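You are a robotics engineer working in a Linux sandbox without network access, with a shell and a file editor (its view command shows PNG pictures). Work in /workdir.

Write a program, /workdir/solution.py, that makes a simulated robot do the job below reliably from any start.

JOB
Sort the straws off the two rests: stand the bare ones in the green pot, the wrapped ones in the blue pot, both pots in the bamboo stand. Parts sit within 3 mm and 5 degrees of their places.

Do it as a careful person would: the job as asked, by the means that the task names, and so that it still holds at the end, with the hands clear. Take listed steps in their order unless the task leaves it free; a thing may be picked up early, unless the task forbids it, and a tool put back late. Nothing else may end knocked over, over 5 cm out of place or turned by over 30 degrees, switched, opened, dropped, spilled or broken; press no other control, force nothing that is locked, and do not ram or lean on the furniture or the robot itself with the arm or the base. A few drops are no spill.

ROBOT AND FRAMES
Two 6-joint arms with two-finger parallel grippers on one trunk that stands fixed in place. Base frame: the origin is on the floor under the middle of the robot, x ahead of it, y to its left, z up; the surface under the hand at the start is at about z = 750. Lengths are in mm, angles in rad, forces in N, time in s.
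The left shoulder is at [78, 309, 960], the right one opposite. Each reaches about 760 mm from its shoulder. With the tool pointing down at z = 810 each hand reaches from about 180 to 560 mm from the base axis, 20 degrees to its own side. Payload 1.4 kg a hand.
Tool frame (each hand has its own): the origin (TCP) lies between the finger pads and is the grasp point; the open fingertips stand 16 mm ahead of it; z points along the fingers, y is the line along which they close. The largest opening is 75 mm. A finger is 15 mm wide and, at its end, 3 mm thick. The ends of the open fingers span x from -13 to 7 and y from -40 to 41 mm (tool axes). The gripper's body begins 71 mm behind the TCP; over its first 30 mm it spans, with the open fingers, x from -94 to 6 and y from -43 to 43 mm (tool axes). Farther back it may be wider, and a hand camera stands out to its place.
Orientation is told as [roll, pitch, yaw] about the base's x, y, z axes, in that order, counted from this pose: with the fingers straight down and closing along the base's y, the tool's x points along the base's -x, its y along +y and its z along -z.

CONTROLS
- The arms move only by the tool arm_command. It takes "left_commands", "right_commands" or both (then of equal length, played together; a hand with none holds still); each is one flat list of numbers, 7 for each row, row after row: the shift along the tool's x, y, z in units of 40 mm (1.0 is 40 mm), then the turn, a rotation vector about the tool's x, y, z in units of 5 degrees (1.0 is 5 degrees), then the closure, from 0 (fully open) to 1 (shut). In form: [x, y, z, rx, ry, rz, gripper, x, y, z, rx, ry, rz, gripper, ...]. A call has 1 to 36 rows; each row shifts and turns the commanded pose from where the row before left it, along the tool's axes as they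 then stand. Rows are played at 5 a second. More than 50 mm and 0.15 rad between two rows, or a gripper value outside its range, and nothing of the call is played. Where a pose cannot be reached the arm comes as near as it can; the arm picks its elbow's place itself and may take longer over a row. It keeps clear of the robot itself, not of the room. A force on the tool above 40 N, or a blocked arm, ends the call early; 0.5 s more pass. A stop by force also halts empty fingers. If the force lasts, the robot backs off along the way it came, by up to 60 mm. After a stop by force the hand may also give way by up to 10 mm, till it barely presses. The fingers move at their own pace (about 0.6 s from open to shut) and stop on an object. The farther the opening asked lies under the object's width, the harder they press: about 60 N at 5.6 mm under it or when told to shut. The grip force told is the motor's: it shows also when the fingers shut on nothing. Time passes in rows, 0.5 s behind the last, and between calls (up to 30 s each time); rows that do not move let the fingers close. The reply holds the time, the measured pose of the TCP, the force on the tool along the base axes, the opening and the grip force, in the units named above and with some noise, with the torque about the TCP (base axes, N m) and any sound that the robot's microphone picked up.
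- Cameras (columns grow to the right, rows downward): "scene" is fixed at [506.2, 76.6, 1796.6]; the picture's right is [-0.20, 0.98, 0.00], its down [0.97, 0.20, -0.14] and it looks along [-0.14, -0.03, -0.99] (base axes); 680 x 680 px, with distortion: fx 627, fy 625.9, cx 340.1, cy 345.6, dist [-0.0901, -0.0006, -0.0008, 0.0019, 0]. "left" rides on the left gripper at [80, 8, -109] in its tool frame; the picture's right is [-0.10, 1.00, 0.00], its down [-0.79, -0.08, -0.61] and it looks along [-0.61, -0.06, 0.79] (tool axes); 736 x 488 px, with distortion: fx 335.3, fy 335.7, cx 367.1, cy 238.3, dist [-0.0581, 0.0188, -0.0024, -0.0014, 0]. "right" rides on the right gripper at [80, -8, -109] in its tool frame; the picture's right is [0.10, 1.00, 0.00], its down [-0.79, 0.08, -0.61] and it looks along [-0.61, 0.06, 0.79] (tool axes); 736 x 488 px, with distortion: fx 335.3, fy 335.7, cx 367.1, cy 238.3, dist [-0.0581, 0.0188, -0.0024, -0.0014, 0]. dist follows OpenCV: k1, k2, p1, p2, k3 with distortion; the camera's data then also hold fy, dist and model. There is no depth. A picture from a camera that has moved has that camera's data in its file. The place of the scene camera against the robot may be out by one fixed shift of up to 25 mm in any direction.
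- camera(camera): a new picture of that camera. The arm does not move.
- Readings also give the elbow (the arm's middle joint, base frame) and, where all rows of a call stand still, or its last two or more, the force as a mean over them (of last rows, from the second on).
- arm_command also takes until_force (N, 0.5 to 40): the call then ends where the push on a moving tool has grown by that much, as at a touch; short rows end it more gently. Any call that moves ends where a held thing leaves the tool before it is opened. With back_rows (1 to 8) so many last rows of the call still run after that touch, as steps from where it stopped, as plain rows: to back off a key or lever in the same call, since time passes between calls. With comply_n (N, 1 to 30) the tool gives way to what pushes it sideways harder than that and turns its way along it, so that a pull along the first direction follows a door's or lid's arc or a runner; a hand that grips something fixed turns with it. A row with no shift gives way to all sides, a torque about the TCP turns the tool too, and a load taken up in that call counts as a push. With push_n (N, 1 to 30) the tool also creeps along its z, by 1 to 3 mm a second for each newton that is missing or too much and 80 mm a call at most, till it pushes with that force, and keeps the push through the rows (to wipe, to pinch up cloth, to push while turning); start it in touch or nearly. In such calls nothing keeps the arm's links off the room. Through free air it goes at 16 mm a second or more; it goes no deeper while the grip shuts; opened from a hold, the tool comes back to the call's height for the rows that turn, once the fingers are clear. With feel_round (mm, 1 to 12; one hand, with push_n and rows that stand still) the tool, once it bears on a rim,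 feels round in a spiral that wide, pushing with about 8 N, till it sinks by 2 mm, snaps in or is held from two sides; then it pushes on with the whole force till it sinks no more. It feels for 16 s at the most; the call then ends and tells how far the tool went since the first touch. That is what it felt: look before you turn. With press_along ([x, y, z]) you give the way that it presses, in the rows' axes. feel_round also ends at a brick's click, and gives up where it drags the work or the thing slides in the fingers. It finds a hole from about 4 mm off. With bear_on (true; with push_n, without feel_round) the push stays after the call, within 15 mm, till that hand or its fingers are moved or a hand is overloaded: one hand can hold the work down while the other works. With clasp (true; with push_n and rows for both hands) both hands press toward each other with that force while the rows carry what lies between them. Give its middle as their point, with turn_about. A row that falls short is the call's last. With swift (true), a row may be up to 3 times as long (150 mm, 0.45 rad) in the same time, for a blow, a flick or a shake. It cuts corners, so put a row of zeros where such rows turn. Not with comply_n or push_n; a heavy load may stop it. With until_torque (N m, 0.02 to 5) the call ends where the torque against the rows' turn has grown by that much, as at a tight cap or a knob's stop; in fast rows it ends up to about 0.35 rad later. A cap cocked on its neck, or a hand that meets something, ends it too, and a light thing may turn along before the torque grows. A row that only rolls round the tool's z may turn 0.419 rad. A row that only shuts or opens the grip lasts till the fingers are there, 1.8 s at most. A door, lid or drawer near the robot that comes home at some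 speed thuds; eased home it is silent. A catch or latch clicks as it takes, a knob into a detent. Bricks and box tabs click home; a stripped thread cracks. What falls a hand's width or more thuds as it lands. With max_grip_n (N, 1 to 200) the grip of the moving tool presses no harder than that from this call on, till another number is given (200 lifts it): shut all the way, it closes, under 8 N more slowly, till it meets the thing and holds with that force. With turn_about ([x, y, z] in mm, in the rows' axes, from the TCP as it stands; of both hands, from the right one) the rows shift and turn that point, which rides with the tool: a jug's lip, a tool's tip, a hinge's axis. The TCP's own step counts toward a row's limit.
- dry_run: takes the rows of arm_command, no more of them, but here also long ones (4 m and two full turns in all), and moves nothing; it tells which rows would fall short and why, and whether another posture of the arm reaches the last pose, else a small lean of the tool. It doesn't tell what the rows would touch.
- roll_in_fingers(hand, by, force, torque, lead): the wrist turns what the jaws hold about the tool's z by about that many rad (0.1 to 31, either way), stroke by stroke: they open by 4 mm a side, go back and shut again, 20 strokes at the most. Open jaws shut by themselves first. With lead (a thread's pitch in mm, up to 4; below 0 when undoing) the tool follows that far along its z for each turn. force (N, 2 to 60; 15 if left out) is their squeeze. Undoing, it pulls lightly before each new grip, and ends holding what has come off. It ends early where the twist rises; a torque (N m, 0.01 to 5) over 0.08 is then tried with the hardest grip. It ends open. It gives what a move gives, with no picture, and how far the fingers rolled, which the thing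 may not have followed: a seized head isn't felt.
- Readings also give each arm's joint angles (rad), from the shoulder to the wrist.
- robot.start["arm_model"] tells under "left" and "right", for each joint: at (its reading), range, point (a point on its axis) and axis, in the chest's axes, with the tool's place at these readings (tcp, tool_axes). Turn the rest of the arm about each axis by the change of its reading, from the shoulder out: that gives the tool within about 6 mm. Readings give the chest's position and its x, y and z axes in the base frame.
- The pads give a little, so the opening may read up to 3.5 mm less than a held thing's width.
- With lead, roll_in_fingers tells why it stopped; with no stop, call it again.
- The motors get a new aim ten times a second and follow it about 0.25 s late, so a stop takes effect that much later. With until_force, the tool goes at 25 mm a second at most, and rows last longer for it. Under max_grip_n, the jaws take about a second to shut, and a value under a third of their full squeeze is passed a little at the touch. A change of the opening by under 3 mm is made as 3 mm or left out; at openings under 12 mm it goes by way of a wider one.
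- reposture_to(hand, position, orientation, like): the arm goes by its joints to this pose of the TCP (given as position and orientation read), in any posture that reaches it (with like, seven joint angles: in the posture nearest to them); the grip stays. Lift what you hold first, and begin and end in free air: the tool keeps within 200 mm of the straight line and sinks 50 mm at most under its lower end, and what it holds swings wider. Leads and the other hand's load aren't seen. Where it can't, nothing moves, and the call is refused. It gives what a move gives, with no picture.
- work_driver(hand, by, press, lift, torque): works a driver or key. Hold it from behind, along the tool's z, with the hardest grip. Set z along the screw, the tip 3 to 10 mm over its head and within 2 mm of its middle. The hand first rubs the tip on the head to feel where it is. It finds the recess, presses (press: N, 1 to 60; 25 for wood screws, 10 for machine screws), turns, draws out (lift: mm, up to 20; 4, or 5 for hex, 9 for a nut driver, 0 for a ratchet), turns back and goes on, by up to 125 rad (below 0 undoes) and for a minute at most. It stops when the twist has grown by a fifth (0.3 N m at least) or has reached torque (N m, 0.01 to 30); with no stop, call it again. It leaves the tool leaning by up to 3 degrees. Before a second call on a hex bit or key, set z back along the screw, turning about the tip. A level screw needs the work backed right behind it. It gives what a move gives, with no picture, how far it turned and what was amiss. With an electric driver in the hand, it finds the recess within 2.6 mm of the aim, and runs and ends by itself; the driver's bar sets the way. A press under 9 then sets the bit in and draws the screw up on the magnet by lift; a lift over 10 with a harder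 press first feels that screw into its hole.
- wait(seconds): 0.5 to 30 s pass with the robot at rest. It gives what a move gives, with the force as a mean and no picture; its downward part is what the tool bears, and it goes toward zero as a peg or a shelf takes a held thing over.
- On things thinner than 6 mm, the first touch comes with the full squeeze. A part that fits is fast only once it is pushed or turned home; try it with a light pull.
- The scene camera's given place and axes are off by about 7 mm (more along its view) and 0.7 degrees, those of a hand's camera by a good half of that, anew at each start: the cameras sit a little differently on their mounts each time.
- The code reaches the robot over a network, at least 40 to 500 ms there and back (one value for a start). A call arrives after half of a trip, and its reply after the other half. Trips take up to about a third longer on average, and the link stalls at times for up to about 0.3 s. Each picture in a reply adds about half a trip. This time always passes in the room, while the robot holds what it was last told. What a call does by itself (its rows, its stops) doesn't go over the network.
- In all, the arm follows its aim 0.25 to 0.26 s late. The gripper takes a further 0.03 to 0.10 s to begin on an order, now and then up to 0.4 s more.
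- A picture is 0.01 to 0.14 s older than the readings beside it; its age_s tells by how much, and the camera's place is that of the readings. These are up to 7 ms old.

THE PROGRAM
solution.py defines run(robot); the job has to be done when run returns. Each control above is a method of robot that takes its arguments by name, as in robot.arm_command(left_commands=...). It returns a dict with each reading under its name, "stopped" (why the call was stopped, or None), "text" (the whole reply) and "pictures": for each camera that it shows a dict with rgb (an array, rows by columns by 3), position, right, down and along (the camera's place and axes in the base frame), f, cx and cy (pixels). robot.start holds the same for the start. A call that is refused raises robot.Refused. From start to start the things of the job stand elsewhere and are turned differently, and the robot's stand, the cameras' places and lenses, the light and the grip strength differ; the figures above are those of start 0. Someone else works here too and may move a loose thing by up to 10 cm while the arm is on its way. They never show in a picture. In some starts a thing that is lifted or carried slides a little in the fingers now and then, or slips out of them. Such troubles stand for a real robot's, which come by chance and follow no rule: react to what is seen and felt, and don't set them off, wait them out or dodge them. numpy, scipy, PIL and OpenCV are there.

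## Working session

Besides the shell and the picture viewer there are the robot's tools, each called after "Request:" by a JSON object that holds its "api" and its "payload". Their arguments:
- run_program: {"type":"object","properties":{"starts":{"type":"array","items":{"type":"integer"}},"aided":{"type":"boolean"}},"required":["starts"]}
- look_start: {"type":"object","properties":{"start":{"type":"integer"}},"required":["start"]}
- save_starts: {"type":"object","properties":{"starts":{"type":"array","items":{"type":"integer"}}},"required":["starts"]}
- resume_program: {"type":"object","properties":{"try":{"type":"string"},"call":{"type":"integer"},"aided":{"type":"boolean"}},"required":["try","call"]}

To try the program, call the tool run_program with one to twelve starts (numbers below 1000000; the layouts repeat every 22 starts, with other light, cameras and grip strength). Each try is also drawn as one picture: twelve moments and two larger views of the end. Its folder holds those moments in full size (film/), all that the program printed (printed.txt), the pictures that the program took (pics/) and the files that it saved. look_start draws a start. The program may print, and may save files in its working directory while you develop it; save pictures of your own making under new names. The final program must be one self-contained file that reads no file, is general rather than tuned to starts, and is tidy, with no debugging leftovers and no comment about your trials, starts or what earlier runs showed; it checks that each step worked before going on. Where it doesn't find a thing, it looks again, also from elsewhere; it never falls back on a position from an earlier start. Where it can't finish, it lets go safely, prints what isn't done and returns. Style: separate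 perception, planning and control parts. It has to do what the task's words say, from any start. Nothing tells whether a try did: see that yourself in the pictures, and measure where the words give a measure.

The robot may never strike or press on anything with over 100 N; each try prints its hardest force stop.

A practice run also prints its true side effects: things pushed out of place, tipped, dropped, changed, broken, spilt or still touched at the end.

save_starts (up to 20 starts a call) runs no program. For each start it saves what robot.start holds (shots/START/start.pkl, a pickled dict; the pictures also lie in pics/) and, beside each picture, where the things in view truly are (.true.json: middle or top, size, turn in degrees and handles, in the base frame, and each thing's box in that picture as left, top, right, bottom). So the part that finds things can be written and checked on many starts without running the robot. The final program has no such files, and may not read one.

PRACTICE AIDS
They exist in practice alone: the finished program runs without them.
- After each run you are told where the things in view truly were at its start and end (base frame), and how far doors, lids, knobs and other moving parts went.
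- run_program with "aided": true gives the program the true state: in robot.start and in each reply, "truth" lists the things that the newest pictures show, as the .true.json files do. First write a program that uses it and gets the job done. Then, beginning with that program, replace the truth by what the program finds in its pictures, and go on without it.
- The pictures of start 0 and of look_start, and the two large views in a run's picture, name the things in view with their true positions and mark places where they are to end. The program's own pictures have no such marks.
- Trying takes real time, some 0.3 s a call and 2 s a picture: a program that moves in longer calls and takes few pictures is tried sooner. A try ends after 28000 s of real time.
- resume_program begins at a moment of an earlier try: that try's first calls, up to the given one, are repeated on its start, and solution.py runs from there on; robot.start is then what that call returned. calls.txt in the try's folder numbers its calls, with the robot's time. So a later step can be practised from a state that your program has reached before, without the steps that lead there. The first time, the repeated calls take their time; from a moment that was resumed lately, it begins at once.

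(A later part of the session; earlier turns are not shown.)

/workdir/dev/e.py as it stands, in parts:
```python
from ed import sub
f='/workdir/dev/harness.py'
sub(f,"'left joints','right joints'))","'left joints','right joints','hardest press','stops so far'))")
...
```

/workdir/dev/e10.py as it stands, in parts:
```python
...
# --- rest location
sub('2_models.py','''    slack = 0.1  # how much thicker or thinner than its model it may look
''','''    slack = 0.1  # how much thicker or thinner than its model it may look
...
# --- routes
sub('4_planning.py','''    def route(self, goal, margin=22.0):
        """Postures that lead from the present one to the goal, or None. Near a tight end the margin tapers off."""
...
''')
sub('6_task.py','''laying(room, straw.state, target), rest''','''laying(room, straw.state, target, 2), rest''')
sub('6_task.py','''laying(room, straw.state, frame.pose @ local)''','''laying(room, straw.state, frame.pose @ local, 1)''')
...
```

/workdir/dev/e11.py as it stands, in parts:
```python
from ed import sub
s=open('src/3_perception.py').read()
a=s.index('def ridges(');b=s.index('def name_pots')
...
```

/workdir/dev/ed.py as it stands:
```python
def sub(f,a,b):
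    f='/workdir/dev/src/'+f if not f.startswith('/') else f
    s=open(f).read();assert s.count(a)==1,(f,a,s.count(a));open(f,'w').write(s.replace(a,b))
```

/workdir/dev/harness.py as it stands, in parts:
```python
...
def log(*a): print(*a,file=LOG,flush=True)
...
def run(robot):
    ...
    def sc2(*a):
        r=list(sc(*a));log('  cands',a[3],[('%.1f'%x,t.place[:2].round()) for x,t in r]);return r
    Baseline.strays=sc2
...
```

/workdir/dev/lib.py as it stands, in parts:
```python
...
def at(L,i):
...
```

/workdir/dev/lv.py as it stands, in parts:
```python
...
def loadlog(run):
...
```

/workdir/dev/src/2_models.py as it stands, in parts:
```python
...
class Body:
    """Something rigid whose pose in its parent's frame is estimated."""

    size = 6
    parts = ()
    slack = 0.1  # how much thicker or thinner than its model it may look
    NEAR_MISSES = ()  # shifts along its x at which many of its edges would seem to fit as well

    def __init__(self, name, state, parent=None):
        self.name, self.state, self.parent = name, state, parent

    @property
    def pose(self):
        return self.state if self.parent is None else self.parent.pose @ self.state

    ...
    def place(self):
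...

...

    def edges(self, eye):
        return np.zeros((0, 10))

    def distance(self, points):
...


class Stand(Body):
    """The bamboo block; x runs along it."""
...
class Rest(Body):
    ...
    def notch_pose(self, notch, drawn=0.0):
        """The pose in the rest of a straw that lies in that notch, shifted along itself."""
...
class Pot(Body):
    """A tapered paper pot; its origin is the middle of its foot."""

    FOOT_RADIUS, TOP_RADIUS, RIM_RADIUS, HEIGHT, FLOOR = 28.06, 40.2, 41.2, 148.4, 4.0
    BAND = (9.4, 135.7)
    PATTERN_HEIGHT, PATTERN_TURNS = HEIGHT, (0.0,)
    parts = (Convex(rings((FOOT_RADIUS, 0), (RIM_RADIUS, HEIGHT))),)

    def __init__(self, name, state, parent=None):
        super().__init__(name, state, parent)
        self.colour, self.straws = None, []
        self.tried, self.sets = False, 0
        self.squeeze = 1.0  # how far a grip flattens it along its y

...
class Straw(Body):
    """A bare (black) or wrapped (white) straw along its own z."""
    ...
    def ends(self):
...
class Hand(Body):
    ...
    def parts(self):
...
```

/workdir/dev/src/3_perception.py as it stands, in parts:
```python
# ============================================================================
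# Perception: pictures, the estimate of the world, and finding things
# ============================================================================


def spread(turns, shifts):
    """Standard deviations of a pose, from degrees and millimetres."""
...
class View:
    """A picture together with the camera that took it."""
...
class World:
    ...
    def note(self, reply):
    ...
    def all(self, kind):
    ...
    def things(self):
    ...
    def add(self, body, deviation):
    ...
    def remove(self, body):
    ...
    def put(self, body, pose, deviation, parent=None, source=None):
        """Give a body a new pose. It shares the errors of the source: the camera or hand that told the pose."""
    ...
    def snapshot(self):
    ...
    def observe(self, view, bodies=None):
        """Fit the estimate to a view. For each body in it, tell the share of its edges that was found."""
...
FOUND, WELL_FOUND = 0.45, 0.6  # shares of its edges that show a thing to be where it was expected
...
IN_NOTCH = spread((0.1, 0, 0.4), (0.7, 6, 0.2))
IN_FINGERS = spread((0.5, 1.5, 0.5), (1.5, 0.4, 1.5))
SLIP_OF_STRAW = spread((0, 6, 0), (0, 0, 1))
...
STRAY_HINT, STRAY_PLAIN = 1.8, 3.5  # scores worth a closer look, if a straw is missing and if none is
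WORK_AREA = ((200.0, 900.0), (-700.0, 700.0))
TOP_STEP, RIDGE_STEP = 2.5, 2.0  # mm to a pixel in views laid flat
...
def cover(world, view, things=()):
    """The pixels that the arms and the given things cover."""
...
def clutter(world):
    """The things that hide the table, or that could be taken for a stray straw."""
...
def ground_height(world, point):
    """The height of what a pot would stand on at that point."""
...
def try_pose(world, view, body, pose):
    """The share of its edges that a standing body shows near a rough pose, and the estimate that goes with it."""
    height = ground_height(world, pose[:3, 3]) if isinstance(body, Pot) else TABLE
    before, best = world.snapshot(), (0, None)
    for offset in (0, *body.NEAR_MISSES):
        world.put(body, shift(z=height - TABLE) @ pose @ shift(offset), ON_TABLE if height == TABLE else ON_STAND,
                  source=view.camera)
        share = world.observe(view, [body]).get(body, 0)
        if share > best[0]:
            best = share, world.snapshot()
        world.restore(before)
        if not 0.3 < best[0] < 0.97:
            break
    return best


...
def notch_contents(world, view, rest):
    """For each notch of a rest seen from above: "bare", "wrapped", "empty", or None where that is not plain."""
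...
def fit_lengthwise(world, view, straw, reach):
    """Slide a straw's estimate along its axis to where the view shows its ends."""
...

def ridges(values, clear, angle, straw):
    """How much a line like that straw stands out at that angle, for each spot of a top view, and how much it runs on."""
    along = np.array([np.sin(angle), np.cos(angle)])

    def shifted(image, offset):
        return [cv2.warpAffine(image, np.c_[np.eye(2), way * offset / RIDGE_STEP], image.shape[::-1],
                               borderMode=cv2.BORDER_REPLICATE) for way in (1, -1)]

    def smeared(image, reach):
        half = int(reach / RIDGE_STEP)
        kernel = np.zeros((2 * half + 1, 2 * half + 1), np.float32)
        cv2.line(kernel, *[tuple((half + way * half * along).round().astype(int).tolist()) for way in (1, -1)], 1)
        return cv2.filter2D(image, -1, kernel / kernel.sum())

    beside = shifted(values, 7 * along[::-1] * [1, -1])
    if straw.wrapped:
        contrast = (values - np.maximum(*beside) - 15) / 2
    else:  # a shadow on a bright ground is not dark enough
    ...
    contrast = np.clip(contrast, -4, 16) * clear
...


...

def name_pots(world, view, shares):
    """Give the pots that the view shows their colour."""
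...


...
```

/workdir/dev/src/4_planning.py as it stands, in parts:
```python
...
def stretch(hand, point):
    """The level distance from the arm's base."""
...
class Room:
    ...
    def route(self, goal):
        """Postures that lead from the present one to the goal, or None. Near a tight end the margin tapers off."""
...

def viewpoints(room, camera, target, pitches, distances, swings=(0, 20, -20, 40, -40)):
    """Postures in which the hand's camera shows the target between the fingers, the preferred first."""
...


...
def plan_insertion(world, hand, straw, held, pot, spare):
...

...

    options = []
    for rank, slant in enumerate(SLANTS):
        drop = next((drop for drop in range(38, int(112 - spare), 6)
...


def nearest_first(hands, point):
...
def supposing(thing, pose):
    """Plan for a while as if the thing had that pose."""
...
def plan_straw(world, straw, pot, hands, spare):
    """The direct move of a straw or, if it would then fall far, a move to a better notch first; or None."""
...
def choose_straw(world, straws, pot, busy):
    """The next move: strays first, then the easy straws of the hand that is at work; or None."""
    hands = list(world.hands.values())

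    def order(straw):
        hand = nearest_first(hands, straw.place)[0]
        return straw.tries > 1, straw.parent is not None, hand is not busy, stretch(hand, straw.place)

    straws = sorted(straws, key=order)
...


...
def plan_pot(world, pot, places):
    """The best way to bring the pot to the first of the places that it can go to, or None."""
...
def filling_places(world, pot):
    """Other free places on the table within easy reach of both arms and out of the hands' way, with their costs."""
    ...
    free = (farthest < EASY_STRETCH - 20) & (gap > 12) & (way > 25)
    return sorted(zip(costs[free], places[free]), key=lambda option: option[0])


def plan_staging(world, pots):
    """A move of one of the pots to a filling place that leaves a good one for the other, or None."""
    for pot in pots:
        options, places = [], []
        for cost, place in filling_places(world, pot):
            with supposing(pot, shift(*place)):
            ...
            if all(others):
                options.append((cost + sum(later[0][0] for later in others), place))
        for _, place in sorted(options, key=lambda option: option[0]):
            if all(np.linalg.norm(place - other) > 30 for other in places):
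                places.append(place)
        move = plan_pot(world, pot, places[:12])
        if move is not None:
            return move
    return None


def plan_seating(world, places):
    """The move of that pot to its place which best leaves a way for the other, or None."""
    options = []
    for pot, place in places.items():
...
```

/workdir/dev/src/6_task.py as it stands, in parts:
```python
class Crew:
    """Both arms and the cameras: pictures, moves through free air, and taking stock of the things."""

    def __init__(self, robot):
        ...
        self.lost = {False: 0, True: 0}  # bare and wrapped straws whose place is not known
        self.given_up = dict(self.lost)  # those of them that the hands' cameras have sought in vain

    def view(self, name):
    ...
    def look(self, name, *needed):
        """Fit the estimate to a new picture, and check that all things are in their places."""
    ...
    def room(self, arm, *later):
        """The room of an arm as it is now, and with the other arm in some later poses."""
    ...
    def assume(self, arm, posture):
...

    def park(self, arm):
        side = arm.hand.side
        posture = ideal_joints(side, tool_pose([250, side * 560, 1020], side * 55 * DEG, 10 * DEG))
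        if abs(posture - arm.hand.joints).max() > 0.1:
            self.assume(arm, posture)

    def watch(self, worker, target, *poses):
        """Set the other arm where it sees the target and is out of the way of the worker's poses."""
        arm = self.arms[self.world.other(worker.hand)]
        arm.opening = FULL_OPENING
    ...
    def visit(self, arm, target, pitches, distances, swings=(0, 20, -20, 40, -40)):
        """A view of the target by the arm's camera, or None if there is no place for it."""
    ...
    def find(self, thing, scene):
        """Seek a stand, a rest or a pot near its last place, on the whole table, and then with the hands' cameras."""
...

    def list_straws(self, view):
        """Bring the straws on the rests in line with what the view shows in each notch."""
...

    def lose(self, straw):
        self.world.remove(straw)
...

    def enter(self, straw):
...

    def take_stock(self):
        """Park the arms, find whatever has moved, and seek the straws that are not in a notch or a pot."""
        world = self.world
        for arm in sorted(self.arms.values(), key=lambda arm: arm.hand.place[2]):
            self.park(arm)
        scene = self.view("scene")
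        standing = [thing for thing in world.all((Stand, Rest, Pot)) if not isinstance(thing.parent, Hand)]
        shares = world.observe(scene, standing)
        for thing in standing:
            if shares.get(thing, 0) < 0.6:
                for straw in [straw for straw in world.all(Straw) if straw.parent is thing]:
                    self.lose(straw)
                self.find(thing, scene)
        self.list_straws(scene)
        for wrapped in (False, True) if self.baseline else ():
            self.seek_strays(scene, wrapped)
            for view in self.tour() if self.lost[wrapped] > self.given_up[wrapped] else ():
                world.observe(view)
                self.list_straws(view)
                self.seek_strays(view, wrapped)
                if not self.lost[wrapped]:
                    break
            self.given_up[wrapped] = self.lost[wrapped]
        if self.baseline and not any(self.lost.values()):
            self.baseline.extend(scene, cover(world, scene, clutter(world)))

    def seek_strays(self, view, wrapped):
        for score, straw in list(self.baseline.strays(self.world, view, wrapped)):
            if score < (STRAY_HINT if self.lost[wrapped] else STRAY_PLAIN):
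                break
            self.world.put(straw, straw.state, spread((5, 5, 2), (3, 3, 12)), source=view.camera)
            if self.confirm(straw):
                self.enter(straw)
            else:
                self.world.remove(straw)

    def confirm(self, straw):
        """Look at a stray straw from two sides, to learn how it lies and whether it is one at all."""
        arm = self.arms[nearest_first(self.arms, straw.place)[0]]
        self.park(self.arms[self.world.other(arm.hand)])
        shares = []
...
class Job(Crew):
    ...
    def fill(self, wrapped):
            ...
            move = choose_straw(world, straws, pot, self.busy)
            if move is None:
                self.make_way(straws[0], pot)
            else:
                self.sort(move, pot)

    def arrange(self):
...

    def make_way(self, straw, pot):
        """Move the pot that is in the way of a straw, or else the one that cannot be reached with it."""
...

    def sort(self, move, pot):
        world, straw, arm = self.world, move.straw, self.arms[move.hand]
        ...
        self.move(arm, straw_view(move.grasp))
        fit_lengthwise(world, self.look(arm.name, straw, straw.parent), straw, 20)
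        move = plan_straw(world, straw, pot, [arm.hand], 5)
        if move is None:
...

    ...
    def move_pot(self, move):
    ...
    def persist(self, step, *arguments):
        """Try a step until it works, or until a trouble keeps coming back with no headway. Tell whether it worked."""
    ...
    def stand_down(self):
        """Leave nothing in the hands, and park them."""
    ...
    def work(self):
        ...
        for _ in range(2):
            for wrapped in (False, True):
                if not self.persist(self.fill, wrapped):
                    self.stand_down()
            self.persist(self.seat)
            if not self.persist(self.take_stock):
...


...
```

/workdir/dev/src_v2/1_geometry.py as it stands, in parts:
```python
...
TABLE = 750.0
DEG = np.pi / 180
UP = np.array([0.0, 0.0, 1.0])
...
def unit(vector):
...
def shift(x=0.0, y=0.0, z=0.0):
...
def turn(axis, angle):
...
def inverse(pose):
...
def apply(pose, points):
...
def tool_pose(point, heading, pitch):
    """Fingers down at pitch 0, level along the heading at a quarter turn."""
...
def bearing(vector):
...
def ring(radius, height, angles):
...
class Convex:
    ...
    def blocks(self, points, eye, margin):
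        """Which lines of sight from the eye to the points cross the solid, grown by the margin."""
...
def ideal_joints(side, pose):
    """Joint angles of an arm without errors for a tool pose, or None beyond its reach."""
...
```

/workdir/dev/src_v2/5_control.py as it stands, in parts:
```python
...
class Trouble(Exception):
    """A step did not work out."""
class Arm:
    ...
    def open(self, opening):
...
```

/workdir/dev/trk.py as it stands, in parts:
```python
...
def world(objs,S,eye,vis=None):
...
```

```bash
cd /workdir/dev; cat > e12.py <<'E'
from ed import sub
s=open('src/3_perception.py').read()
a=s.index('def ridges(');b=s.index('def name_pots')
s=s[:a]+'''def ridges(values, clear, trust, angle, straw):
    """How much a line like that straw stands out at that angle, for each spot of a top view."""
    along, half = np.array([np.sin(angle), np.cos(angle)]), int(straw.half / RIDGE_STEP)
    beside = [cv2.warpAffine(values, np.c_[np.eye(2), way * 7 / RIDGE_STEP * along[::-1] * [1, -1]],
                             values.shape[::-1], borderMode=cv2.BORDER_REPLICATE) for way in (1, -1)]
    if straw.wrapped:
        contrast = (values - np.maximum(*beside) - 15) / 2
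    else:  # a shadow on a bright ground is not dark enough
        contrast = np.minimum(*beside) - values - 0.5 * np.maximum(values - 60, 0)
    kernel = np.zeros((2 * half + 1, 2 * half + 1), np.float32)
    cv2.line(kernel, *[tuple((half + way * half * along).round().astype(int).tolist()) for way in (1, -1)], 1)
    return cv2.filter2D((np.clip(contrast, -4, 16 * trust) * clear).astype(np.float32), -1, kernel / kernel.sum())


class Baseline:
    """The scene camera's picture of the table without stray straws, as far as it has been seen."""

    def __init__(self, view, hidden):
        self.view, self.hidden = view, hidden

    def extend(self, view, hidden):
        rgb = np.where(hidden[..., None], self.view.lens["rgb"], view.lens["rgb"])
        self.view, self.hidden = View(dict(view.lens, rgb=rgb), view.camera), self.hidden & hidden

    def follow(self, scene, before, after):
        """Allow for a thing that has moved, given the pixels that it covered before and after."""
        before, after = (cv2.dilate(mask.astype(np.uint8), np.ones((13, 13))) > 0 for mask in (before, after))
        self.hidden = self.hidden | before
        self.extend(scene, ~after)

    def strays(self, world, scene, view, wrapped, unseen):
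        """The likeliest straws of one kind in a view, with a score each, where the scene differs from the baseline.

        Spots that the scene camera cannot compare count with the weight given as unseen.
        """
        model = Straw(wrapped, None)
        flat = functools.partial(top_view, height=5.0, area=WORK_AREA, channel=model.channel, step=RIDGE_STEP)
        now, shown, points = flat(scene, cover(world, scene, clutter(world)))
        before, seen, _ = flat(self.view, self.hidden)
        values, clear, _ = flat(view, cover(world, view, clutter(world)))
        change = model.sign * (now - before * np.median((now + 1) / (before + 1))) / model.contrast
        trust = np.where(shown & seen, cv2.dilate(np.clip(change - 0.7, 0, 1), np.ones((3, 3))), unseen)
        for rest in world.all(Rest):
            back = inverse(rest.pose)
            trust[(abs(apply(back, points)[..., :2]) < (rest.HALF_X - 10, rest.RIB_OFFSET - 10)).all(-1)] = 1
            for rib in rest.parts[1:]:
                clear &= ~rib.blocks(apply(back, points), apply(back, view.camera.place), 4)
        for straw in world.all(Straw):
            clear &= ~straw.beside(points)
        angles = np.arange(0, 180, 2.5) * DEG
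        scores = np.array([ridges(values, clear, trust, angle, model) for angle in angles])
        for _ in range(3):
            angle, row, column = np.unravel_index(scores.argmax(), scores.shape)
            straw = Straw(wrapped, shift(*points[row, column]) @ turn("z", angles[angle]) @ turn("y", np.pi / 2))
            yield scores.max(), straw
            scores[:, straw.beside(points, 2.0)] = 0


def bed(world, straw):
    """The pose in which a straw rests on whatever is under its line."""
    along, heading = np.arange(-straw.half, straw.half + 1, 3), bearing(straw.axis)
    line = straw.place * [1, 1, 0] + along[:, None] * ring(1.0, 0.0, [heading]) + TABLE * UP
    heights, ground = np.arange(1.0, Stand.HEIGHT), np.zeros(len(along))
    for thing in world.all((Stand, Rest, Straw)):
        if thing is not straw:
            inside = thing.distance(line[:, None] + heights[:, None] * UP) < 0.5
            ground = np.maximum(ground, (inside * heights).max(1))
    slopes = np.linspace(-0.4, 0.4, 161)
    levels = (ground - slopes[:, None] * along).max(1) + 0.1 * abs(slopes)
    return (shift(*straw.place[:2], TABLE + levels.min() + straw.radius) @ turn("z", heading)
            @ turn("y", np.pi / 2 - np.arctan(slopes[levels.argmin()])))


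'''+s[b:]
open('src/3_perception.py','w').write(s)
sub('2_models.py','''    def edges(self, eye):
        across = unit(np.cross(UP, eye))''','''    def beside(self, points, lengths=1.0):
        """Which points lie on the straw or in its shadow, if it were that many times as long."""
        local = apply(inverse(self.pose), points)
        return (np.hypot(local[..., 0], local[..., 1]) < 14) & (abs(local[..., 2]) < lengths * self.half)

    def edges(self, eye):
        across = unit(np.cross(UP, eye))''')
E
python e12.py; cat > t18.py <<'E'
from lib import *
def base(L):
    w,v=at(L,17);w.note(L[13]);v=View(L[15]['pictures']['scene'],w.cameras['scene']);h=cover(w,v,clutter(w));B=Baseline(v,h)
    w.note(L[0]);h0=cover(w,v);B.extend(View(L[0]['pictures']['scene'],w.cameras['scene']),h|h0);return B
run=sys.argv[1];L=loadlog(run);B=base(L);un=float(sys.argv[2])
for i in map(int,sys.argv[3:]):
    while not L[i]['pictures']: i+=1
    k=max(k for k in range(i+1) if 'scene' in L[k]['pictures'])
    w,v=at(L,i);w.observe(v);B.view.camera=w.cameras['scene'];sc=View(L[k]['pictures']['scene'],w.cameras['scene'])
    for s in w.all(Straw):
        if s.parent is None and s.place[2]<768: w.remove(s)
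    T=[t for t in L[i].get('truth',[]) if 'straw' in t['name'] and 'rest' not in t['name'] and t['centre'][2]<768]
    for wr in (True,False):
        C=list(B.strays(w,sc,v,wr,un))
        print(i,*L[i]['pictures'],wr,[('%.1f'%x,*t.place[:2].round().astype(int).tolist(),'T'*any(t.distance(np.array([k['centre']]))[0]<9 and ('sleeved' in k['name'])==wr for k in T)) for x,t in C],flush=True)
        if C[0][0]>8 and wr: w.add(C[0][1],IN_NOTCH)
E
(python t18.py 009_start39 0.4 163 180 197 199 201 407 > /tmp/a.txt; python t18.py 009_start39 0 163 407 >> /tmp/a.txt; python t18.py 009_start28 0.4 202 >> /tmp/a.txt ) & (python t18.py 009_start33 0.4 222 333 379 381 > /tmp/b.txt;python t18.py 009_start33 0 222 333 >> /tmp/b.txt;python t18.py 009_start23 0.4 `python -c "
from lib import *
L=loadlog('009_start23');print(*[i for i in range(20,len(L)) if 'scene' in L[i]['pictures']])"` >> /tmp/b.txt); wait; cat /tmp/a.txt /tmp/b.txt
```

```text
163 scene True [('0.0', 530, 158, ''), ('0.0', 530, 68, ''), ('0.0', 530, 172, '')]
163 scene False [('3.0', 498, 314, 'T'), ('1.1', 466, 274, 'T'), ('1.0', 394, -470, '')]
180 left True [('2.0', 444, 120, ''), ('0.3', 520, 278, ''), ('0.3', 460, 96, '')]
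180 left False [('2.8', 434, 108, ''), ('1.9', 506, 314, 'T'), ('1.7', 348, 480, '')]
197 left True [('2.3', 446, 98, ''), ('0.4', 456, 280, ''), ('0.4', 414, -478, '')]
197 left False [('3.3', 434, 106, ''), ('3.0', 488, 312, 'T'), ('2.0', 360, 74, '')]
199 left True [('0.5', 476, -458, ''), ('0.5', 544, -572, ''), ('0.4', 486, -468, '')]
199 left False [('0.7', 500, -264, ''), ('0.5', 480, -256, ''), ('0.3', 466, -266, '')]
201 left True [('0.4', 558, 124, ''), ('0.4', 558, 14, ''), ('0.4', 550, 112, '')]
201 left False [('0.8', 590, 84, ''), ('0.8', 572, 70, ''), ('0.7', 564, 102, '')]
407 scene True [('0.0', 656, -118, ''), ('0.0', 640, -136, ''), ('0.0', 650, -178, '')]
407 scene False [('3.4', 482, 318, 'T'), ('1.5', 396, -458, ''), ('1.0', 486, 278, 'T')]
163 scene True [('0.0', 530, 158, ''), ('0.0', 498, -514, ''), ('0.0', 444, -368, '')]
163 scene False [('3.0', 498, 314, 'T'), ('1.1', 466, 274, 'T'), ('0.1', 500, -512, '')]
407 scene True [('0.0', 670, -138, ''), ('0.0', 668, -116, ''), ('0.0', 660, -92, '')]
407 scene False [('3.4', 482, 318, 'T'), ('1.0', 486, 278, 'T'), ('0.0', 710, 88, '')]
202 scene True [('0.1', 488, -388, ''), ('0.0', 880, -686, ''), ('0.0', 886, 688, '')]
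202 scene False [('13.1', 516, -278, 'T'), ('3.5', 594, -304, ''), ('0.5', 720, 78, '')]
222 scene True [('1.3', 484, -254, ''), ('0.2', 434, 240, ''), ('0.1', 572, -196, '')]
222 scene False [('0.2', 508, 300, ''), ('0.1', 510, 206, ''), ('0.0', 600, 654, '')]
333 scene True [('12.0', 516, -392, 'T'), ('11.9', 508, -406, 'T'), ('3.5', 484, -292, '')]
333 scene False [('2.9', 748, -204, ''), ('0.5', 662, 32, ''), ('0.4', 682, 32, '')]
379 left True [('3.8', 432, 240, ''), ('0.3', 556, -242, ''), ('0.3', 578, -266, '')]
379 left False [('4.4', 542, -172, ''), ('2.6', 422, 276, ''), ('2.6', 516, -186, '')]
381 left True [('1.3', 432, 272, ''), ('0.3', 418, 322, ''), ('0.3', 446, 322, '')]
381 left False [('4.4', 326, 166, ''), ('1.1', 420, 264, ''), ('0.9', 270, 254, '')]
222 scene True [('0.3', 484, -260, ''), ('0.1', 572, -196, ''), ('0.0', 572, -362, '')]
222 scene False [('0.0', 206, 564, ''), ('0.0', 872, 684, ''), ('0.0', 314, 684, '')]
333 scene True [('12.0', 516, -392, 'T'), ('11.9', 508, -406, 'T'), ('1.0', 484, -292, '')]
333 scene False [('2.9', 748, -204, ''), ('0.5', 662, 32, ''), ('0.4', 682, 32, '')]
145 scene True [('1.1', 500, 214, ''), ('1.0', 564, -340, ''), ('0.1', 424, 256, '')]
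145 scene False [('4.3', 466, -262, ''), ('1.1', 606, 170, ''), ('0.7', 574, -334, '')]
255 scene True [('3.3', 570, -352, ''), ('2.3', 502, 186, ''), ('0.3', 488, 218, '')]
255 scene False [('3.2', 456, -264, ''), ('3.1', 408, 300, ''), ('2.0', 574, -324, '')]
325 scene True [('3.3', 562, -322, ''), ('2.0', 502, 186, ''), ('0.2', 488, 218, '')]
325 scene False [('3.2', 456, -264, ''), ('3.0', 408, 302, ''), ('2.0', 574, -324, '')]
```

```bash
cd /workdir/dev; cat > e13.py <<'E'
from ed import sub
sub('3_perception.py','def ridges(values, clear, trust, angle, straw):','def ridges(values, weights, angle, straw):')
sub('3_perception.py','(np.clip(contrast, -4, 16 * trust) * clear).astype(np.float32)','(np.clip(contrast, -4, 16) * weights).astype(np.float32)')
s=open('src/3_perception.py').read()
a=s.index('    def strays(');b=s.index('        for _ in range(3):\n            angle, row')
s=s[:a]+'''    def strays(self, world, scene, wrapped, unseen):
        """The likeliest straws of one kind that the scene shows and the baseline does not, with a score each.

        Spots that the baseline has not seen count with the weight given as unseen.
        """
        model = Straw(wrapped, None)
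        flat = functools.partial(top_view, height=5.0, area=WORK_AREA, channel=model.channel, step=RIDGE_STEP)
        values, clear, points = flat(scene, cover(world, scene, clutter(world)))
        before, seen, _ = flat(self.view, self.hidden)
        weights = np.where(seen, 1.0, unseen)
        for rest in world.all(Rest):
            local, eye = (apply(inverse(rest.pose), spots) for spots in (points, scene.camera.place))
            plate = (abs(local[..., :2]) < (rest.HALF_X - 10, rest.RIB_OFFSET - 10)).all(-1)
            border = (abs(local[..., :2]) < (rest.HALF_X + 4, rest.HALF_Y + 4)).all(-1) & ~plate
            weights[plate], seen[plate] = 1, False
            weights[border & (wrapped | ~seen)] = 0
            clear &= ~np.any([rib.blocks(local, eye, 3) for rib in rest.parts[1:]], axis=0)
        for straw in world.all(Straw):
            clear &= ~straw.beside(points)
        angles = np.arange(0, 180, 2.5) * DEG
        scores = np.array([ridges(values, clear * weights, angle, model)
                           - cv2.dilate(ridges(before, clear * weights * seen, angle, model), np.ones((3, 3))).clip(0)
                           for angle in angles])
'''+s[b:]
open('src/3_perception.py','w').write(s)
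E
python e13.py; sed -i 's/B.strays(w,sc,v,wr,un)/B.strays(w,v,wr,un)/' t18.py
(python t18.py 009_start39 0.5 163 407 > /tmp/a.txt; python t18.py 009_start39 0 163 407 >> /tmp/a.txt; python t18.py 009_start28 0.5 202 >> /tmp/a.txt;python t18.py 009_start35 0.5 139 189 312 >> /tmp/a.txt ) & (python t18.py 009_start33 0.5 222 333 > /tmp/b.txt;python t18.py 009_start33 0 222 333 >> /tmp/b.txt;python t18.py 009_start23 0.5 145 255 325 >> /tmp/b.txt;python t18.py 009_start23 0 145 255 325 >> /tmp/b.txt); wait; cat /tmp/a.txt /tmp/b.txt
```

```text
163 scene True [('0.1', 470, 280, ''), ('0.0', 476, 318, ''), ('0.0', 458, -354, '')]
163 scene False [('5.6', 498, 314, 'T'), ('4.6', 484, 272, 'T'), ('3.3', 496, 328, 'T')]
407 scene True [('0.3', 484, 284, ''), ('0.0', 674, -152, ''), ('0.0', 674, -114, '')]
407 scene False [('6.1', 490, 318, 'T'), ('4.9', 478, 278, 'T'), ('3.6', 488, 332, '')]
163 scene True [('0.1', 470, 280, ''), ('0.0', 476, 318, ''), ('0.0', 458, -354, '')]
163 scene False [('5.6', 498, 314, 'T'), ('4.6', 484, 272, 'T'), ('3.3', 496, 328, 'T')]
407 scene True [('0.3', 484, 284, ''), ('0.0', 636, -132, ''), ('0.0', 670, -164, '')]
407 scene False [('6.1', 490, 318, 'T'), ('4.9', 478, 278, 'T'), ('3.6', 488, 332, '')]
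202 scene True [('2.0', 540, -286, ''), ('0.1', 500, -386, ''), ('0.0', 484, 194, '')]
202 scene False [('13.3', 516, -278, 'T'), ('4.4', 646, -304, ''), ('1.8', 724, 78, '')]
139 scene True [('0.0', 548, -420, ''), ('0.0', 788, -604, ''), ('0.0', 888, -648, '')]
139 scene False [('1.6', 358, -134, ''), ('0.9', 688, 178, ''), ('0.9', 862, 418, '')]
189 scene True [('0.0', 576, -258, ''), ('0.0', 874, -686, ''), ('0.0', 710, -688, '')]
189 scene False [('1.8', 360, -150, ''), ('1.1', 668, -200, ''), ('0.8', 884, 494, '')]
312 scene True [('0.0', 216, -680, ''), ('0.0', 872, -536, ''), ('0.0', 762, -692, '')]
312 scene False [('1.7', 360, -134, ''), ('1.2', 552, -438, ''), ('1.2', 702, 100, '')]
222 scene True [('0.3', 752, -678, ''), ('0.1', 576, -192, ''), ('0.1', 488, -678, '')]
222 scene False [('0.8', 772, -200, ''), ('0.8', 582, -200, ''), ('0.5', 452, 582, '')]
333 scene True [('12.0', 516, -392, 'T'), ('11.9', 508, -406, 'T'), ('1.4', 532, -370, '')]
333 scene False [('1.1', 396, -202, ''), ('0.5', 662, 32, ''), ('0.5', 852, 174, '')]
222 scene True [('0.3', 752, -678, ''), ('0.1', 576, -192, ''), ('0.1', 488, -678, '')]
222 scene False [('0.8', 772, -200, ''), ('0.8', 582, -200, ''), ('0.5', 452, 582, '')]
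333 scene True [('12.0', 516, -392, 'T'), ('11.9', 508, -406, 'T'), ('1.4', 532, -370, '')]
333 scene False [('0.5', 662, 32, ''), ('0.5', 852, 174, ''), ('0.5', 482, 586, '')]
145 scene True [('0.1', 424, 256, ''), ('0.0', 474, -280, ''), ('0.0', 860, -666, '')]
145 scene False [('0.9', 468, 96, ''), ('0.9', 398, 572, ''), ('0.7', 530, -450, '')]
255 scene True [('0.0', 268, -628, ''), ('0.0', 200, -638, ''), ('0.0', 886, -652, '')]
255 scene False [('2.7', 520, 96, ''), ('1.1', 510, 194, ''), ('1.1', 548, 110, '')]
325 scene True [('0.0', 350, 24, ''), ('0.0', 334, 8, ''), ('0.0', 428, 4, '')]
325 scene False [('1.6', 442, 106, ''), ('1.2', 488, -460, ''), ('1.2', 510, 194, '')]
145 scene True [('0.1', 424, 256, ''), ('0.0', 474, -280, ''), ('0.0', 410, 166, '')]
145 scene False [('0.9', 468, 96, ''), ('0.9', 398, 572, ''), ('0.7', 530, -450, '')]
255 scene True [('0.0', 214, -632, ''), ('0.0', 244, -620, ''), ('0.0', 214, -682, '')]
255 scene False [('2.7', 520, 96, ''), ('1.1', 548, 110, ''), ('1.0', 488, -460, '')]
325 scene True [('0.0', 350, 24, ''), ('0.0', 334, 8, ''), ('0.0', 428, 4, '')]
325 scene False [('1.6', 442, 106, ''), ('1.2', 488, -460, ''), ('1.0', 394, 572, '')]
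```

```bash
cd /workdir/dev; cat > e14.py <<'E'
from ed import sub
sub('3_perception.py','''            yield scores.max(), straw
            scores[:, straw.beside(points, 2.0)] = 0
''','''            score, scores[:, straw.beside(points, 2.0)] = scores.max(), 0
            yield score, straw
            scores[:, straw.beside(points)] = 0  # the caller may have measured it better
''')
sub('2_models.py','''(np.hypot(local[..., 0], local[..., 1]) < 14)''','''(np.hypot(local[..., 0], local[..., 1]) < 15)''')
sub('2_models.py','''    NEAR_MISSES = ()  #''','''    SURE = 0.85  # the share of its edges that the scene camera finds as long as it has not moved
    NEAR_MISSES = ()  #''')
sub('2_models.py','''    BAND = (9.4, 135.7)
''','''    BAND, SURE = (9.4, 135.7), 0.6
''')
sub('3_perception.py','''    height = ground_height(world, pose[:3, 3]) if isinstance(body, Pot) else TABLE
    before, best = world.snapshot(), (0, None)
''','''    height = ground_height(world, pose[:3, 3]) if isinstance(body, Pot) else TABLE
    if body in world.bodies and pose[:3, 0] @ body.pose[:3, 0] < 0:
        pose = pose @ turn("z", np.pi)
    before, best = world.snapshot(), (0, None)
''')
sub('3_perception.py','''def bed(world, straw):
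    """The pose in which a straw rests on whatever is under its line."""''','''def bed(world, view, straw):
    """Enter a stray straw that the view showed, resting on whatever is under its line."""''')
sub('3_perception.py','''    return (shift(*straw.place[:2], TABLE + levels.min() + straw.radius) @ turn("z", heading)
            @ turn("y", np.pi / 2 - np.arctan(slopes[levels.argmin()])))
''','''    pose = (shift(*straw.place[:2], TABLE + levels.min() + straw.radius) @ turn("z", heading)
            @ turn("y", np.pi / 2 - np.arctan(slopes[levels.argmin()])))
    world.put(straw, pose, PROPPED if ground.any() else FLAT, source=view.camera)
''')
sub('3_perception.py','''IN_FINGERS = spread''','''FLAT, PROPPED = spread((0, 0, 2), (4, 4, 0)), spread((1.5, 1.5, 2), (5, 5, 2.5))
IN_FINGERS = spread''')
s=open('src/6_task.py').read()
a=s.index('    def list_straws(');b=s.index('    def lose(')
s=s[:a]+'''    def list_straws(self, scene):
        """Bring the known straws in line with what the scene camera shows, notch by notch."""
        world, new = self.world, []
        for rest in world.all(Rest):
            for notch, content in zip(rest.NOTCHES, notch_contents(world, scene, rest)):
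                known = [straw for straw in world.all(Straw) if straw.parent is rest and abs(straw.state[0, 3] - notch) < 10]
                if content is None or known and known[0].name.startswith(content):
                    continue
                for straw in known:
                    self.lose(straw)
                if content != "empty":
                    new.append(world.add(Straw(content == "wrapped", rest.notch_pose(notch), rest), IN_NOTCH))
                    fit_lengthwise(world, scene, new[-1], 45)
        shares = world.observe(scene)
        for straw in world.all(Straw):
            if isinstance(straw.parent, Hand) or shares.get(straw, 1) >= FOUND:
                continue
            if straw in new:
                new.remove(straw)
                world.remove(straw)
            else:
                self.lose(straw)
        for straw in new:
            self.enter(straw)

'''+s[b:]
a=s.index('    def take_stock(');b=s.index('# =====',a)
s=s[:a]+'''    def take_stock(self):
        """Park the arms, find whatever has moved, and seek the straws that are not in a notch or a pot."""
        world = self.world
        self.park_both()
        scene = self.view("scene")
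        standing = [thing for thing in world.all((Stand, Rest, Pot)) if not isinstance(thing.parent, Hand)]
        shares = world.observe(scene, standing)
        for thing in standing:
            if shares.get(thing, 0) < thing.SURE:
                place, covered = thing.place.copy(), cover(world, scene, [thing])
                self.find(thing, scene)
                if self.baseline and not isinstance(thing, Pot) and np.linalg.norm(thing.place - place) > 4:
                    self.baseline.follow(scene, covered, cover(world, scene, [thing]))
        self.list_straws(scene)
        if self.baseline:
            for wrapped in (True, False):  # in this order, as a wrapped straw's shadow is like a bare straw
                self.seek_strays(scene, wrapped)
            if not any(self.lost.values()):
                self.baseline.extend(scene, cover(world, scene, clutter(world)))

    def seek_strays(self, scene, wrapped):
        for score, straw in self.baseline.strays(self.world, scene, wrapped, 0.5 if self.lost[wrapped] else 0.0):
            if score < (STRAY_HINT if self.lost[wrapped] else STRAY_PLAIN):
                break
            bed(self.world, scene, straw)
            if self.confirm(straw):
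                self.enter(straw)
            else:
                self.world.remove(straw)

    def confirm(self, straw):
        """Look at a stray straw from two sides, to learn how it lies and whether it is one at all."""
        world, arm, shares = self.world, self.arms[nearest_first(self.arms, straw.place)[0]], []
        for way in (1, -1):
            view = self.visit(arm, straw.place, (10, 25, 40), (270, 330, 400), way * np.array([35, 20, 5]))
            if view is not None:
                world.observe(view)
                fit_lengthwise(world, view, straw, 45)
                bed(world, view, straw)
                shares.append(world.observe(view).get(straw, 0))
        self.park(arm)
        return bool(shares) and np.mean(shares) > FOUND and not runs_along(world, straw)


'''+s[b:]
open('src/6_task.py','w').write(s)
sub('6_task.py','''        self.given_up = dict(self.lost)  # those of them that the hands' cameras have sought in vain
''','')
sub('6_task.py','''    def park(self, arm):
        side = arm.hand.side
        posture = ideal_joints(side, tool_pose([250, side * 560, 1020], side * 55 * DEG, 10 * DEG))
        if abs(posture - arm.hand.joints).max() > 0.1:
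            self.assume(arm, posture)
''','''    def park(self, arm):
        if abs(parking(arm.hand) - arm.hand.joints).max() > 0.1:
            self.assume(arm, parking(arm.hand))

    def park_both(self):
        """An arm whose way is barred goes second."""
        for arm in sorted(self.arms.values(), key=lambda arm: self.room(arm).route(parking(arm.hand)) is None):
            self.park(arm)
''')
sub('4_planning.py','''def viewpoints(''','''def parking(hand):
    """The posture in which an arm is out of the way and out of the scene camera's view of the things."""
    return ideal_joints(hand.side, tool_pose([250, hand.side * 560, 1020], hand.side * 55 * DEG, 10 * DEG))


def viewpoints(''')
sub('3_perception.py','''def name_pots(''','''def runs_along(world, straw):
    """Whether a supposed straw is rather a rib or another straw."""
    line = np.linspace(*straw.ends(), 40)
    solids = [(rest.pose, rib) for rest in world.all(Rest) for rib in rest.parts[1:]]
    solids += [(other.pose, other.parts[0]) for other in world.all(Straw) if other is not straw]
    return any(np.mean(part.distance(apply(inverse(pose), line - 4 * UP)) < 1.5) > 0.5 for pose, part in solids)


def name_pots(''')
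sub('4_planning.py','''    """The next move: strays first, then the easy straws of the hand that is at work; or None."""''','''    """The next move: strays that lie on top first, then the easy straws of the hand that is at work; or None."""''')
sub('4_planning.py','''        return straw.tries > 1, straw.parent is not None, hand is not busy, stretch(hand, straw.place)
''','''        layer = 1 if straw.parent is not None else 0 if straw.place[2] > TABLE + 12 else 2
        return straw.tries > 1, layer, hand is not busy, stretch(hand, straw.place)
''')
sub('4_planning.py','''def plan_staging(world, pots):''','''def spaced(options):
    """The places of (cost, place) pairs, the cheapest first, leaving out those near an earlier one."""
    places = []
    for _, place in sorted(options, key=lambda option: option[0]):
        if all(np.linalg.norm(place - other) > 30 for other in places):
            places.append(place)
    return places


def plan_staging(world, pots):''')
sub('4_planning.py','''        options, places = [], []
        for cost, place in filling''','''        options = []
        for cost, place in filling''')
sub('4_planning.py','''        for _, place in sorted(options, key=lambda option: option[0]):
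            if all(np.linalg.norm(place - other) > 30 for other in places):
                places.append(place)
        move = plan_pot(world, pot, places[:12])
        if move is not None:
            return move
    return None
''','''        move = plan_pot(world, pot, spaced(options)[:12])
        if move is not None:
            return move
    return None


def plan_clearing(world, straw, pot):
    """A move of a pot after which a straw can be brought to its pot, or None."""
    near = [other for other in world.all(Pot) if other is not pot and straw.distance(other.place[None])[0] < 150]
    for other in near + [pot]:
        for place in spaced(filling_places(world, other))[:6]:
            with supposing(other, shift(*place)):
                helps = plan_straw(world, straw, pot, list(world.hands.values()), 10) is not None
            move = plan_pot(world, other, [place]) if helps else None
            if move is not None:
                return move
    return None
''')
sub('4_planning.py','''    return sorted(zip(costs[free], places[free]), key=lambda option: option[0])''','''    return list(zip(costs[free], places[free]))''')
sub('4_planning.py','''sum(later[0][0] for later in others)''','''sum(min(cost for cost, _ in later) for later in others)''')
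s=open('src/6_task.py').read()
a=s.index('    def make_way(');b=s.index('    def sort(')
s=s[:a]+s[b:]
open('src/6_task.py','w').write(s)
sub('6_task.py','''            if move is None:
                self.make_way(straws[0], pot)
            else:
                self.sort(move, pot)
''','''            if move is not None:
                self.sort(move, pot)
                continue
            move = plan_clearing(world, straws[0], pot)
            if move is None:
                raise Trouble(f"a {straws[0].name} is out of reach")
            self.move_pot(move)
''')
sub('6_task.py','''        fit_lengthwise(world, self.look(arm.name, straw, straw.parent), straw, 20)
''','''        view = self.look(arm.name) if straw.parent is None else self.look(arm.name, straw, straw.parent)
        fit_lengthwise(world, view, straw, 20)
''')
sub('6_task.py','''            for wrapped in (False, True):
                if not self.persist(self.fill, wrapped):
                    self.stand_down()
''','''            for wrapped in (False, True, False, True):  # a straw that was hemmed in may be free the second time
                left = any(straw.wrapped == wrapped for straw in self.world.all(Straw))
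                if left and not self.persist(self.fill, wrapped):
                    self.stand_down()
''')
sub('6_task.py','''class Crew:''','''# ============================================================================
# Looking about: both arms and the cameras at work together
# ============================================================================


class Crew:''')
sub('/workdir/dev/harness.py','''        r=list(sc(*a));log('  cands',a[3],[('%.1f'%x,t.place[:2].round()) for x,t in r]);return r''','''        for x,t in sc(*a): log('  cand',a[3],'%.1f'%x,t.place[:2].round());yield x,t''')
E
python e14.py; python build.py harness.py; python chk.py; (python t1.py $(seq 0 19) > /tmp/a.txt &  python t1.py $(seq 20 39) > /tmp/b.txt; wait); cat /tmp/a.txt /tmp/b.txt | sed 's/np.float64//g' | cut -c1-200
```

```text
undefined inject run
unused ['sys']
0 ['stand:[473.  25.] 139', 'r1:restL 22 bwbbwb', 'r2:restR 21 wbwbbw', 'p1:blue 19', 'p2:green 18'] [(1.0), (0.97), (0.99), (1.0), (1.0)] 12.1s
1 ['stand:stand 24', 'r1:restR 18 wbwbbw', 'r2:restL 20 bwbbwb', 'p1:green 19', 'p2:blue 19'] [(1.0), (1.0), (0.99), (1.0), (1.0)] 8.6s
2 ['stand:stand 21', 'r1:restL 25 bwbbwb', 'r2:restR 24 wbwbbw', 'p1:blue 28', 'p2:green 26'] [(1.0), (0.97), (1.0), (1.0), (1.0)] 9.9s
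3 ['stand:stand 14', 'r1:restL 11 bwbbwb', 'r2:restR 12 wbwbbw', 'p1:blue 10', 'p2:green 11'] [(1.0), (1.0), (1.0), (1.0), (1.0)] 9.5s
4 ['stand:[391. -79.] 195', 'r1:restL 6 bwbbwb', 'r2:restR 11 wbwbbw', 'p1:blue 10', 'p2:green 11'] [(1.0), (1.0), (1.0), (1.0), (1.0)] 9.9s
5 ['stand:[473. -40.] 178', 'r1:restR 23 wbwbbw', 'r2:restL 19 bwbbwb', 'p1:green 21', 'p2:blue 21'] [(1.0), (0.95), (0.96), (1.0), (1.0)] 13.5s
6 ['stand:[ 506. -115.] 193', 'r1:restR 15 wbwbbw', 'r2:restL 13 bwbbwb', 'p1:green 14', 'p2:blue 13'] [(1.0), (1.0), (1.0), (1.0), (1.0)] 9.3s
7 ['stand:stand 10', 'r1:[428. 241.] 203 bwbbwb', 'r2:restR 12 wbwbbw', 'p1:blue 11', 'p2:green 10'] [(1.0), (1.0), (0.99), (1.0), (1.0)] 10.8s
8 ['stand:stand 6', 'r1:restR 7 wbwbbw', 'r2:restL 8 bwbbwb', 'p1:green 7', 'p2:blue 6'] [(1.0), (1.0), (1.0), (1.0), (1.0)] 10.1s
9 ['stand:[466. -30.] 162', 'r1:restR 19 wbwbbw', 'r2:restL 20 bwbbwb', 'p1:green 20', 'p2:blue 19'] [(1.0), (0.97), (0.99), (1.0), (1.0)] 9.7s
10 ['stand:[503. -94.] 127', 'r1:restL 16 bwbbwb', 'r2:[ 570. -335.] 246 wbwbbw', 'p1:green 12', 'p2:blue 12'] [(1.0), (0.96), (0.96), (1.0), (1.0)] 12.4s
11 ['stand:[502. -50.] 163', 'r1:[ 568. -285.] 246 wbwbbw', 'r2:restL 16 bwbbwb', 'p1:blue 15', 'p2:green 15'] [(1.0), (1.0), (1.0), (1.0), (1.0)] 10.5s
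12 ['stand:stand 8', 'r1:[410. 205.] 241 bwbbwb', 'r2:restR 4 wbwbbw', 'p1:blue 7', 'p2:green 6'] [(1.0), (1.0), (1.0), (1.0), (1.0)] 9.8s
13 ['stand:[514. -51.] 188', 'r1:restR 21 wbwbbw', 'r2:restL 26 bwbbwb', 'p1:green 23', 'p2:blue 24'] [(1.0), (0.99), (0.98), (1.0), (1.0)] 9.3s
14 ['stand:stand 17', 'r1:restL 12 bwbbwb', 'r2:restR 18 wbwbbw', 'p1:blue 14', 'p2:green 15'] [(1.0), (0.99), (0.98), (1.0), (1.0)] 9.3s
15 ['stand:stand 18', 'r1:restL 20 bwbbwb', 'r2:restR 21 wbwbbw', 'p1:blue 21', 'p2:green 21'] [(1.0), (1.0), (0.99), (1.0), (1.0)] 10.5s
16 ['stand:[421.   7.] 180', 'r1:restL 17 bwbbwb', 'r2:restR 16 wbwbbw', 'p1:green 15', 'p2:blue 14'] [(1.0), (0.99), (0.99), (1.0), (1.0)] 9.0s
17 ['stand:[ 453. -133.] 166', 'r1:restR 13 wbwbbw', 'r2:restL 7 bwbbwb', 'p1:blue 7', 'p2:green 8'] [(1.0), (0.97), (1.0), (1.0), (1.0)] 12.7s
18 ['stand:stand 8', 'r1:restR 12 wbwbbw', 'r2:[493. 202.] 286 bwbbwb', 'p1:blue 13', 'p2:green 13'] [(1.0), (0.99), (0.98), (1.0), (1.0)] 11.7s
19 ['stand:stand 24', 'r1:[369. 183.] 229 bwbbwb', 'r2:restR 17 wbwbbw', 'p1:blue 15', 'p2:green 16'] [(1.0), (0.98), (1.0), (1.0), (1.0)] 12.4s
20 ['stand:stand 12', 'r1:[476. 159.] 291 bwbbwb', 'r2:restR 17 wbwbbw', 'p1:blue 18', 'p2:green 19'] [(1.0), (1.0), (1.0), (1.0), (1.0)] 9.5s
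21 ['stand:[441. -39.] 216', 'r1:restR 6 wbwbbw', 'r2:restL 6 bwbbwb', 'p1:green 8', 'p2:blue 9'] [(1.0), (1.0), (0.99), (1.0), (1.0)] 9.0s
22 ['stand:[471.  20.] 137', 'r1:restL 25 bwbbwb', 'r2:restR 24 wbwbbw', 'p1:blue 23', 'p2:green 23'] [(1.0), (1.0), (1.0), (1.0), (1.0)] 9.0s
23 ['stand:stand 12', 'r1:restR 9 wbwbbw', 'r2:restL 9 bwbbwb', 'p1:green 11', 'p2:blue 11'] [(1.0), (0.97), (0.98), (1.0), (1.0)] 10.7s
24 ['stand:stand 17', 'r1:restR 12 wbwbbw', 'r2:restL 14 bwbbwb', 'p1:green 14', 'p2:blue 15'] [(1.0), (0.94), (0.98), (1.0), (1.0)] 9.8s
25 ['stand:stand 29', 'r1:restL 24 bwbbwb', 'r2:restR 33 wbwbbw', 'p1:blue 26', 'p2:green 28'] [(1.0), (1.0), (1.0), (1.0), (1.0)] 10.5s
26 ['stand:[378. -99.] 214', 'r1:restL 18 bwbbwb', 'r2:restR 22 wbwbbw', 'p1:blue 21', 'p2:green 22'] [(1.0), (1.0), (1.0), (1.0), (1.0)] 10.3s
27 ['stand:[490. -40.] 162', 'r1:restR 10 wbwbbw', 'r2:restL 15 bwbbwb', 'p1:green 13', 'p2:blue 13'] [(1.0), (0.96), (0.98), (1.0), (1.0)] 11.1s
28 ['stand:[ 485. -142.] 189', 'r1:restL 18 bwbbwb', 'r2:restR 19 wbwbbw', 'p1:blue 19', 'p2:green 20'] [(1.0), (1.0), (1.0), (1.0), (1.0)] 10.1s
29 ['stand:stand 39', 'r1:[415. 219.] 195 bwbbwb', 'r2:restR 27 wbwbbw', 'p1:green 25', 'p2:blue 25'] [(0.95), (1.0), (1.0), (1.0), (1.0)] 9.5s
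30 ['stand:stand 11', 'r1:restR 15 wbwbbw', 'r2:restL 15 bwbbwb', 'p1:green 14', 'p2:blue 14'] [(1.0), (0.97), (0.97), (1.0), (1.0)] 12.2s
31 ['stand:[447. -45.] 178', 'r1:restL 18 bwbbwb', 'r2:restR 19 wbwbbw', 'p1:green 17', 'p2:blue 18'] [(1.0), (1.0), (0.94), (1.0), (1.0)] 12.8s
32 ['stand:[494. -75.] 138', 'r1:restL 1 bwbbwb', 'r2:[ 555. -324.] 239 wbwbbw', 'p1:green 7', 'p2:blue 7'] [(1.0), (0.96), (0.98), (1.0), (1.0)] 10.2s
33 ['stand:[480. -51.] 181', 'r1:restL 18 bwbbwb', 'r2:[ 557. -282.] 251 wbwbbw', 'p1:blue 16', 'p2:green 17'] [(1.0), (1.0), (1.0), (1.0), (1.0)] 9.0s
34 ['stand:stand 18', 'r1:[419. 196.] 230 bwbbwb', 'r2:restR 20 wbwbbw', 'p1:blue 16', 'p2:green 17'] [(1.0), (1.0), (0.94), (1.0), (1.0)] 10.0s
35 ['stand:[496. -21.] 198', 'r1:restR 10 wbwbbw', 'r2:restL 6 bwbbwb', 'p1:green 9', 'p2:blue 7'] [(1.0), (1.0), (0.98), (1.0), (1.0)] 10.0s
36 ['stand:stand 22', 'r1:restL 19 bwbbwb', 'r2:restR 20 wbwbbw', 'p1:blue 18', 'p2:green 18'] [(1.0), (0.97), (1.0), (1.0), (1.0)] 9.5s
37 ['stand:stand 10', 'r1:restR 13 wbwbbw', 'r2:restL 7 bwbbwb', 'p1:green 10', 'p2:blue 9'] [(1.0), (1.0), (0.97), (1.0), (1.0)] 13.8s
38 ['stand:[446.   7.] 156', 'r1:restL 13 bwbbwb', 'r2:restR 14 wbwbbw', 'p1:blue 14', 'p2:green 14'] [(1.0), (1.0), (0.99), (1.0), (1.0)] 11.5s
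39 ['stand:[ 444. -142.] 171', 'r1:restL 11 bwbbwb', 'r2:restR 3 wbwbbw', 'p1:blue 3', 'p2:green 2'] [(1.0), (1.0), (1.0), (1.0), (1.0)] 12.6s
```

```bash
cd /workdir/dev; python t13.py 009_start42 15 | cut -c1-250; cat > sum.sh <<'E'
#!/bin/bash
# brief of runs matching a prefix
for d in /workdir/runs/$1*; do echo "== $(basename $d): $(tail -1 $d/printed.txt | cut -c1-150) | $(tail -1 $d/dev.txt)"; echo -n "   "; grep '^SORT\|^POT' $d/dev.txt | awk '/^SORT/{printf "%s%s%s%s ",substr($3,1,1),substr($4,1,1),$7,($8=="relay"?"R":"")} /^POT/{printf "P%s%s ",substr($3,1,1),substr($5,1,1)}'; echo; grep 'TROUBLE\|#\|stray\|placed\|Error' $d/dev.txt | cut -c1-130 | head -${2:-14} | tr '\n' ';' | sed 's/  */ /g'; echo; done
E
chmod +x sum.sh
```

```text
15 [('rest', np.float64(1.0)), ('rest', np.float64(1.0))]
    [ 464.98 -460.61  750.  ] ['1.61(252/157)', '0.57(85/150)', '1.67(252/151)', '0.57(86/153)', '0.55(86/155)', '1.53(252/164)'] ['wrapped', 'bare', 'wrapped', 'bare', 'bare', 'wrapped']
    [490.46 137.84 750.  ] ['0.65(86/136)', '1.84(249/135)', '0.66(85/132)', '0.66(86/129)', '1.94(246/128)', '0.73(88/122)'] ['bare', 'wrapped', 'bare', 'bare', 'wrapped', 'bare']
```

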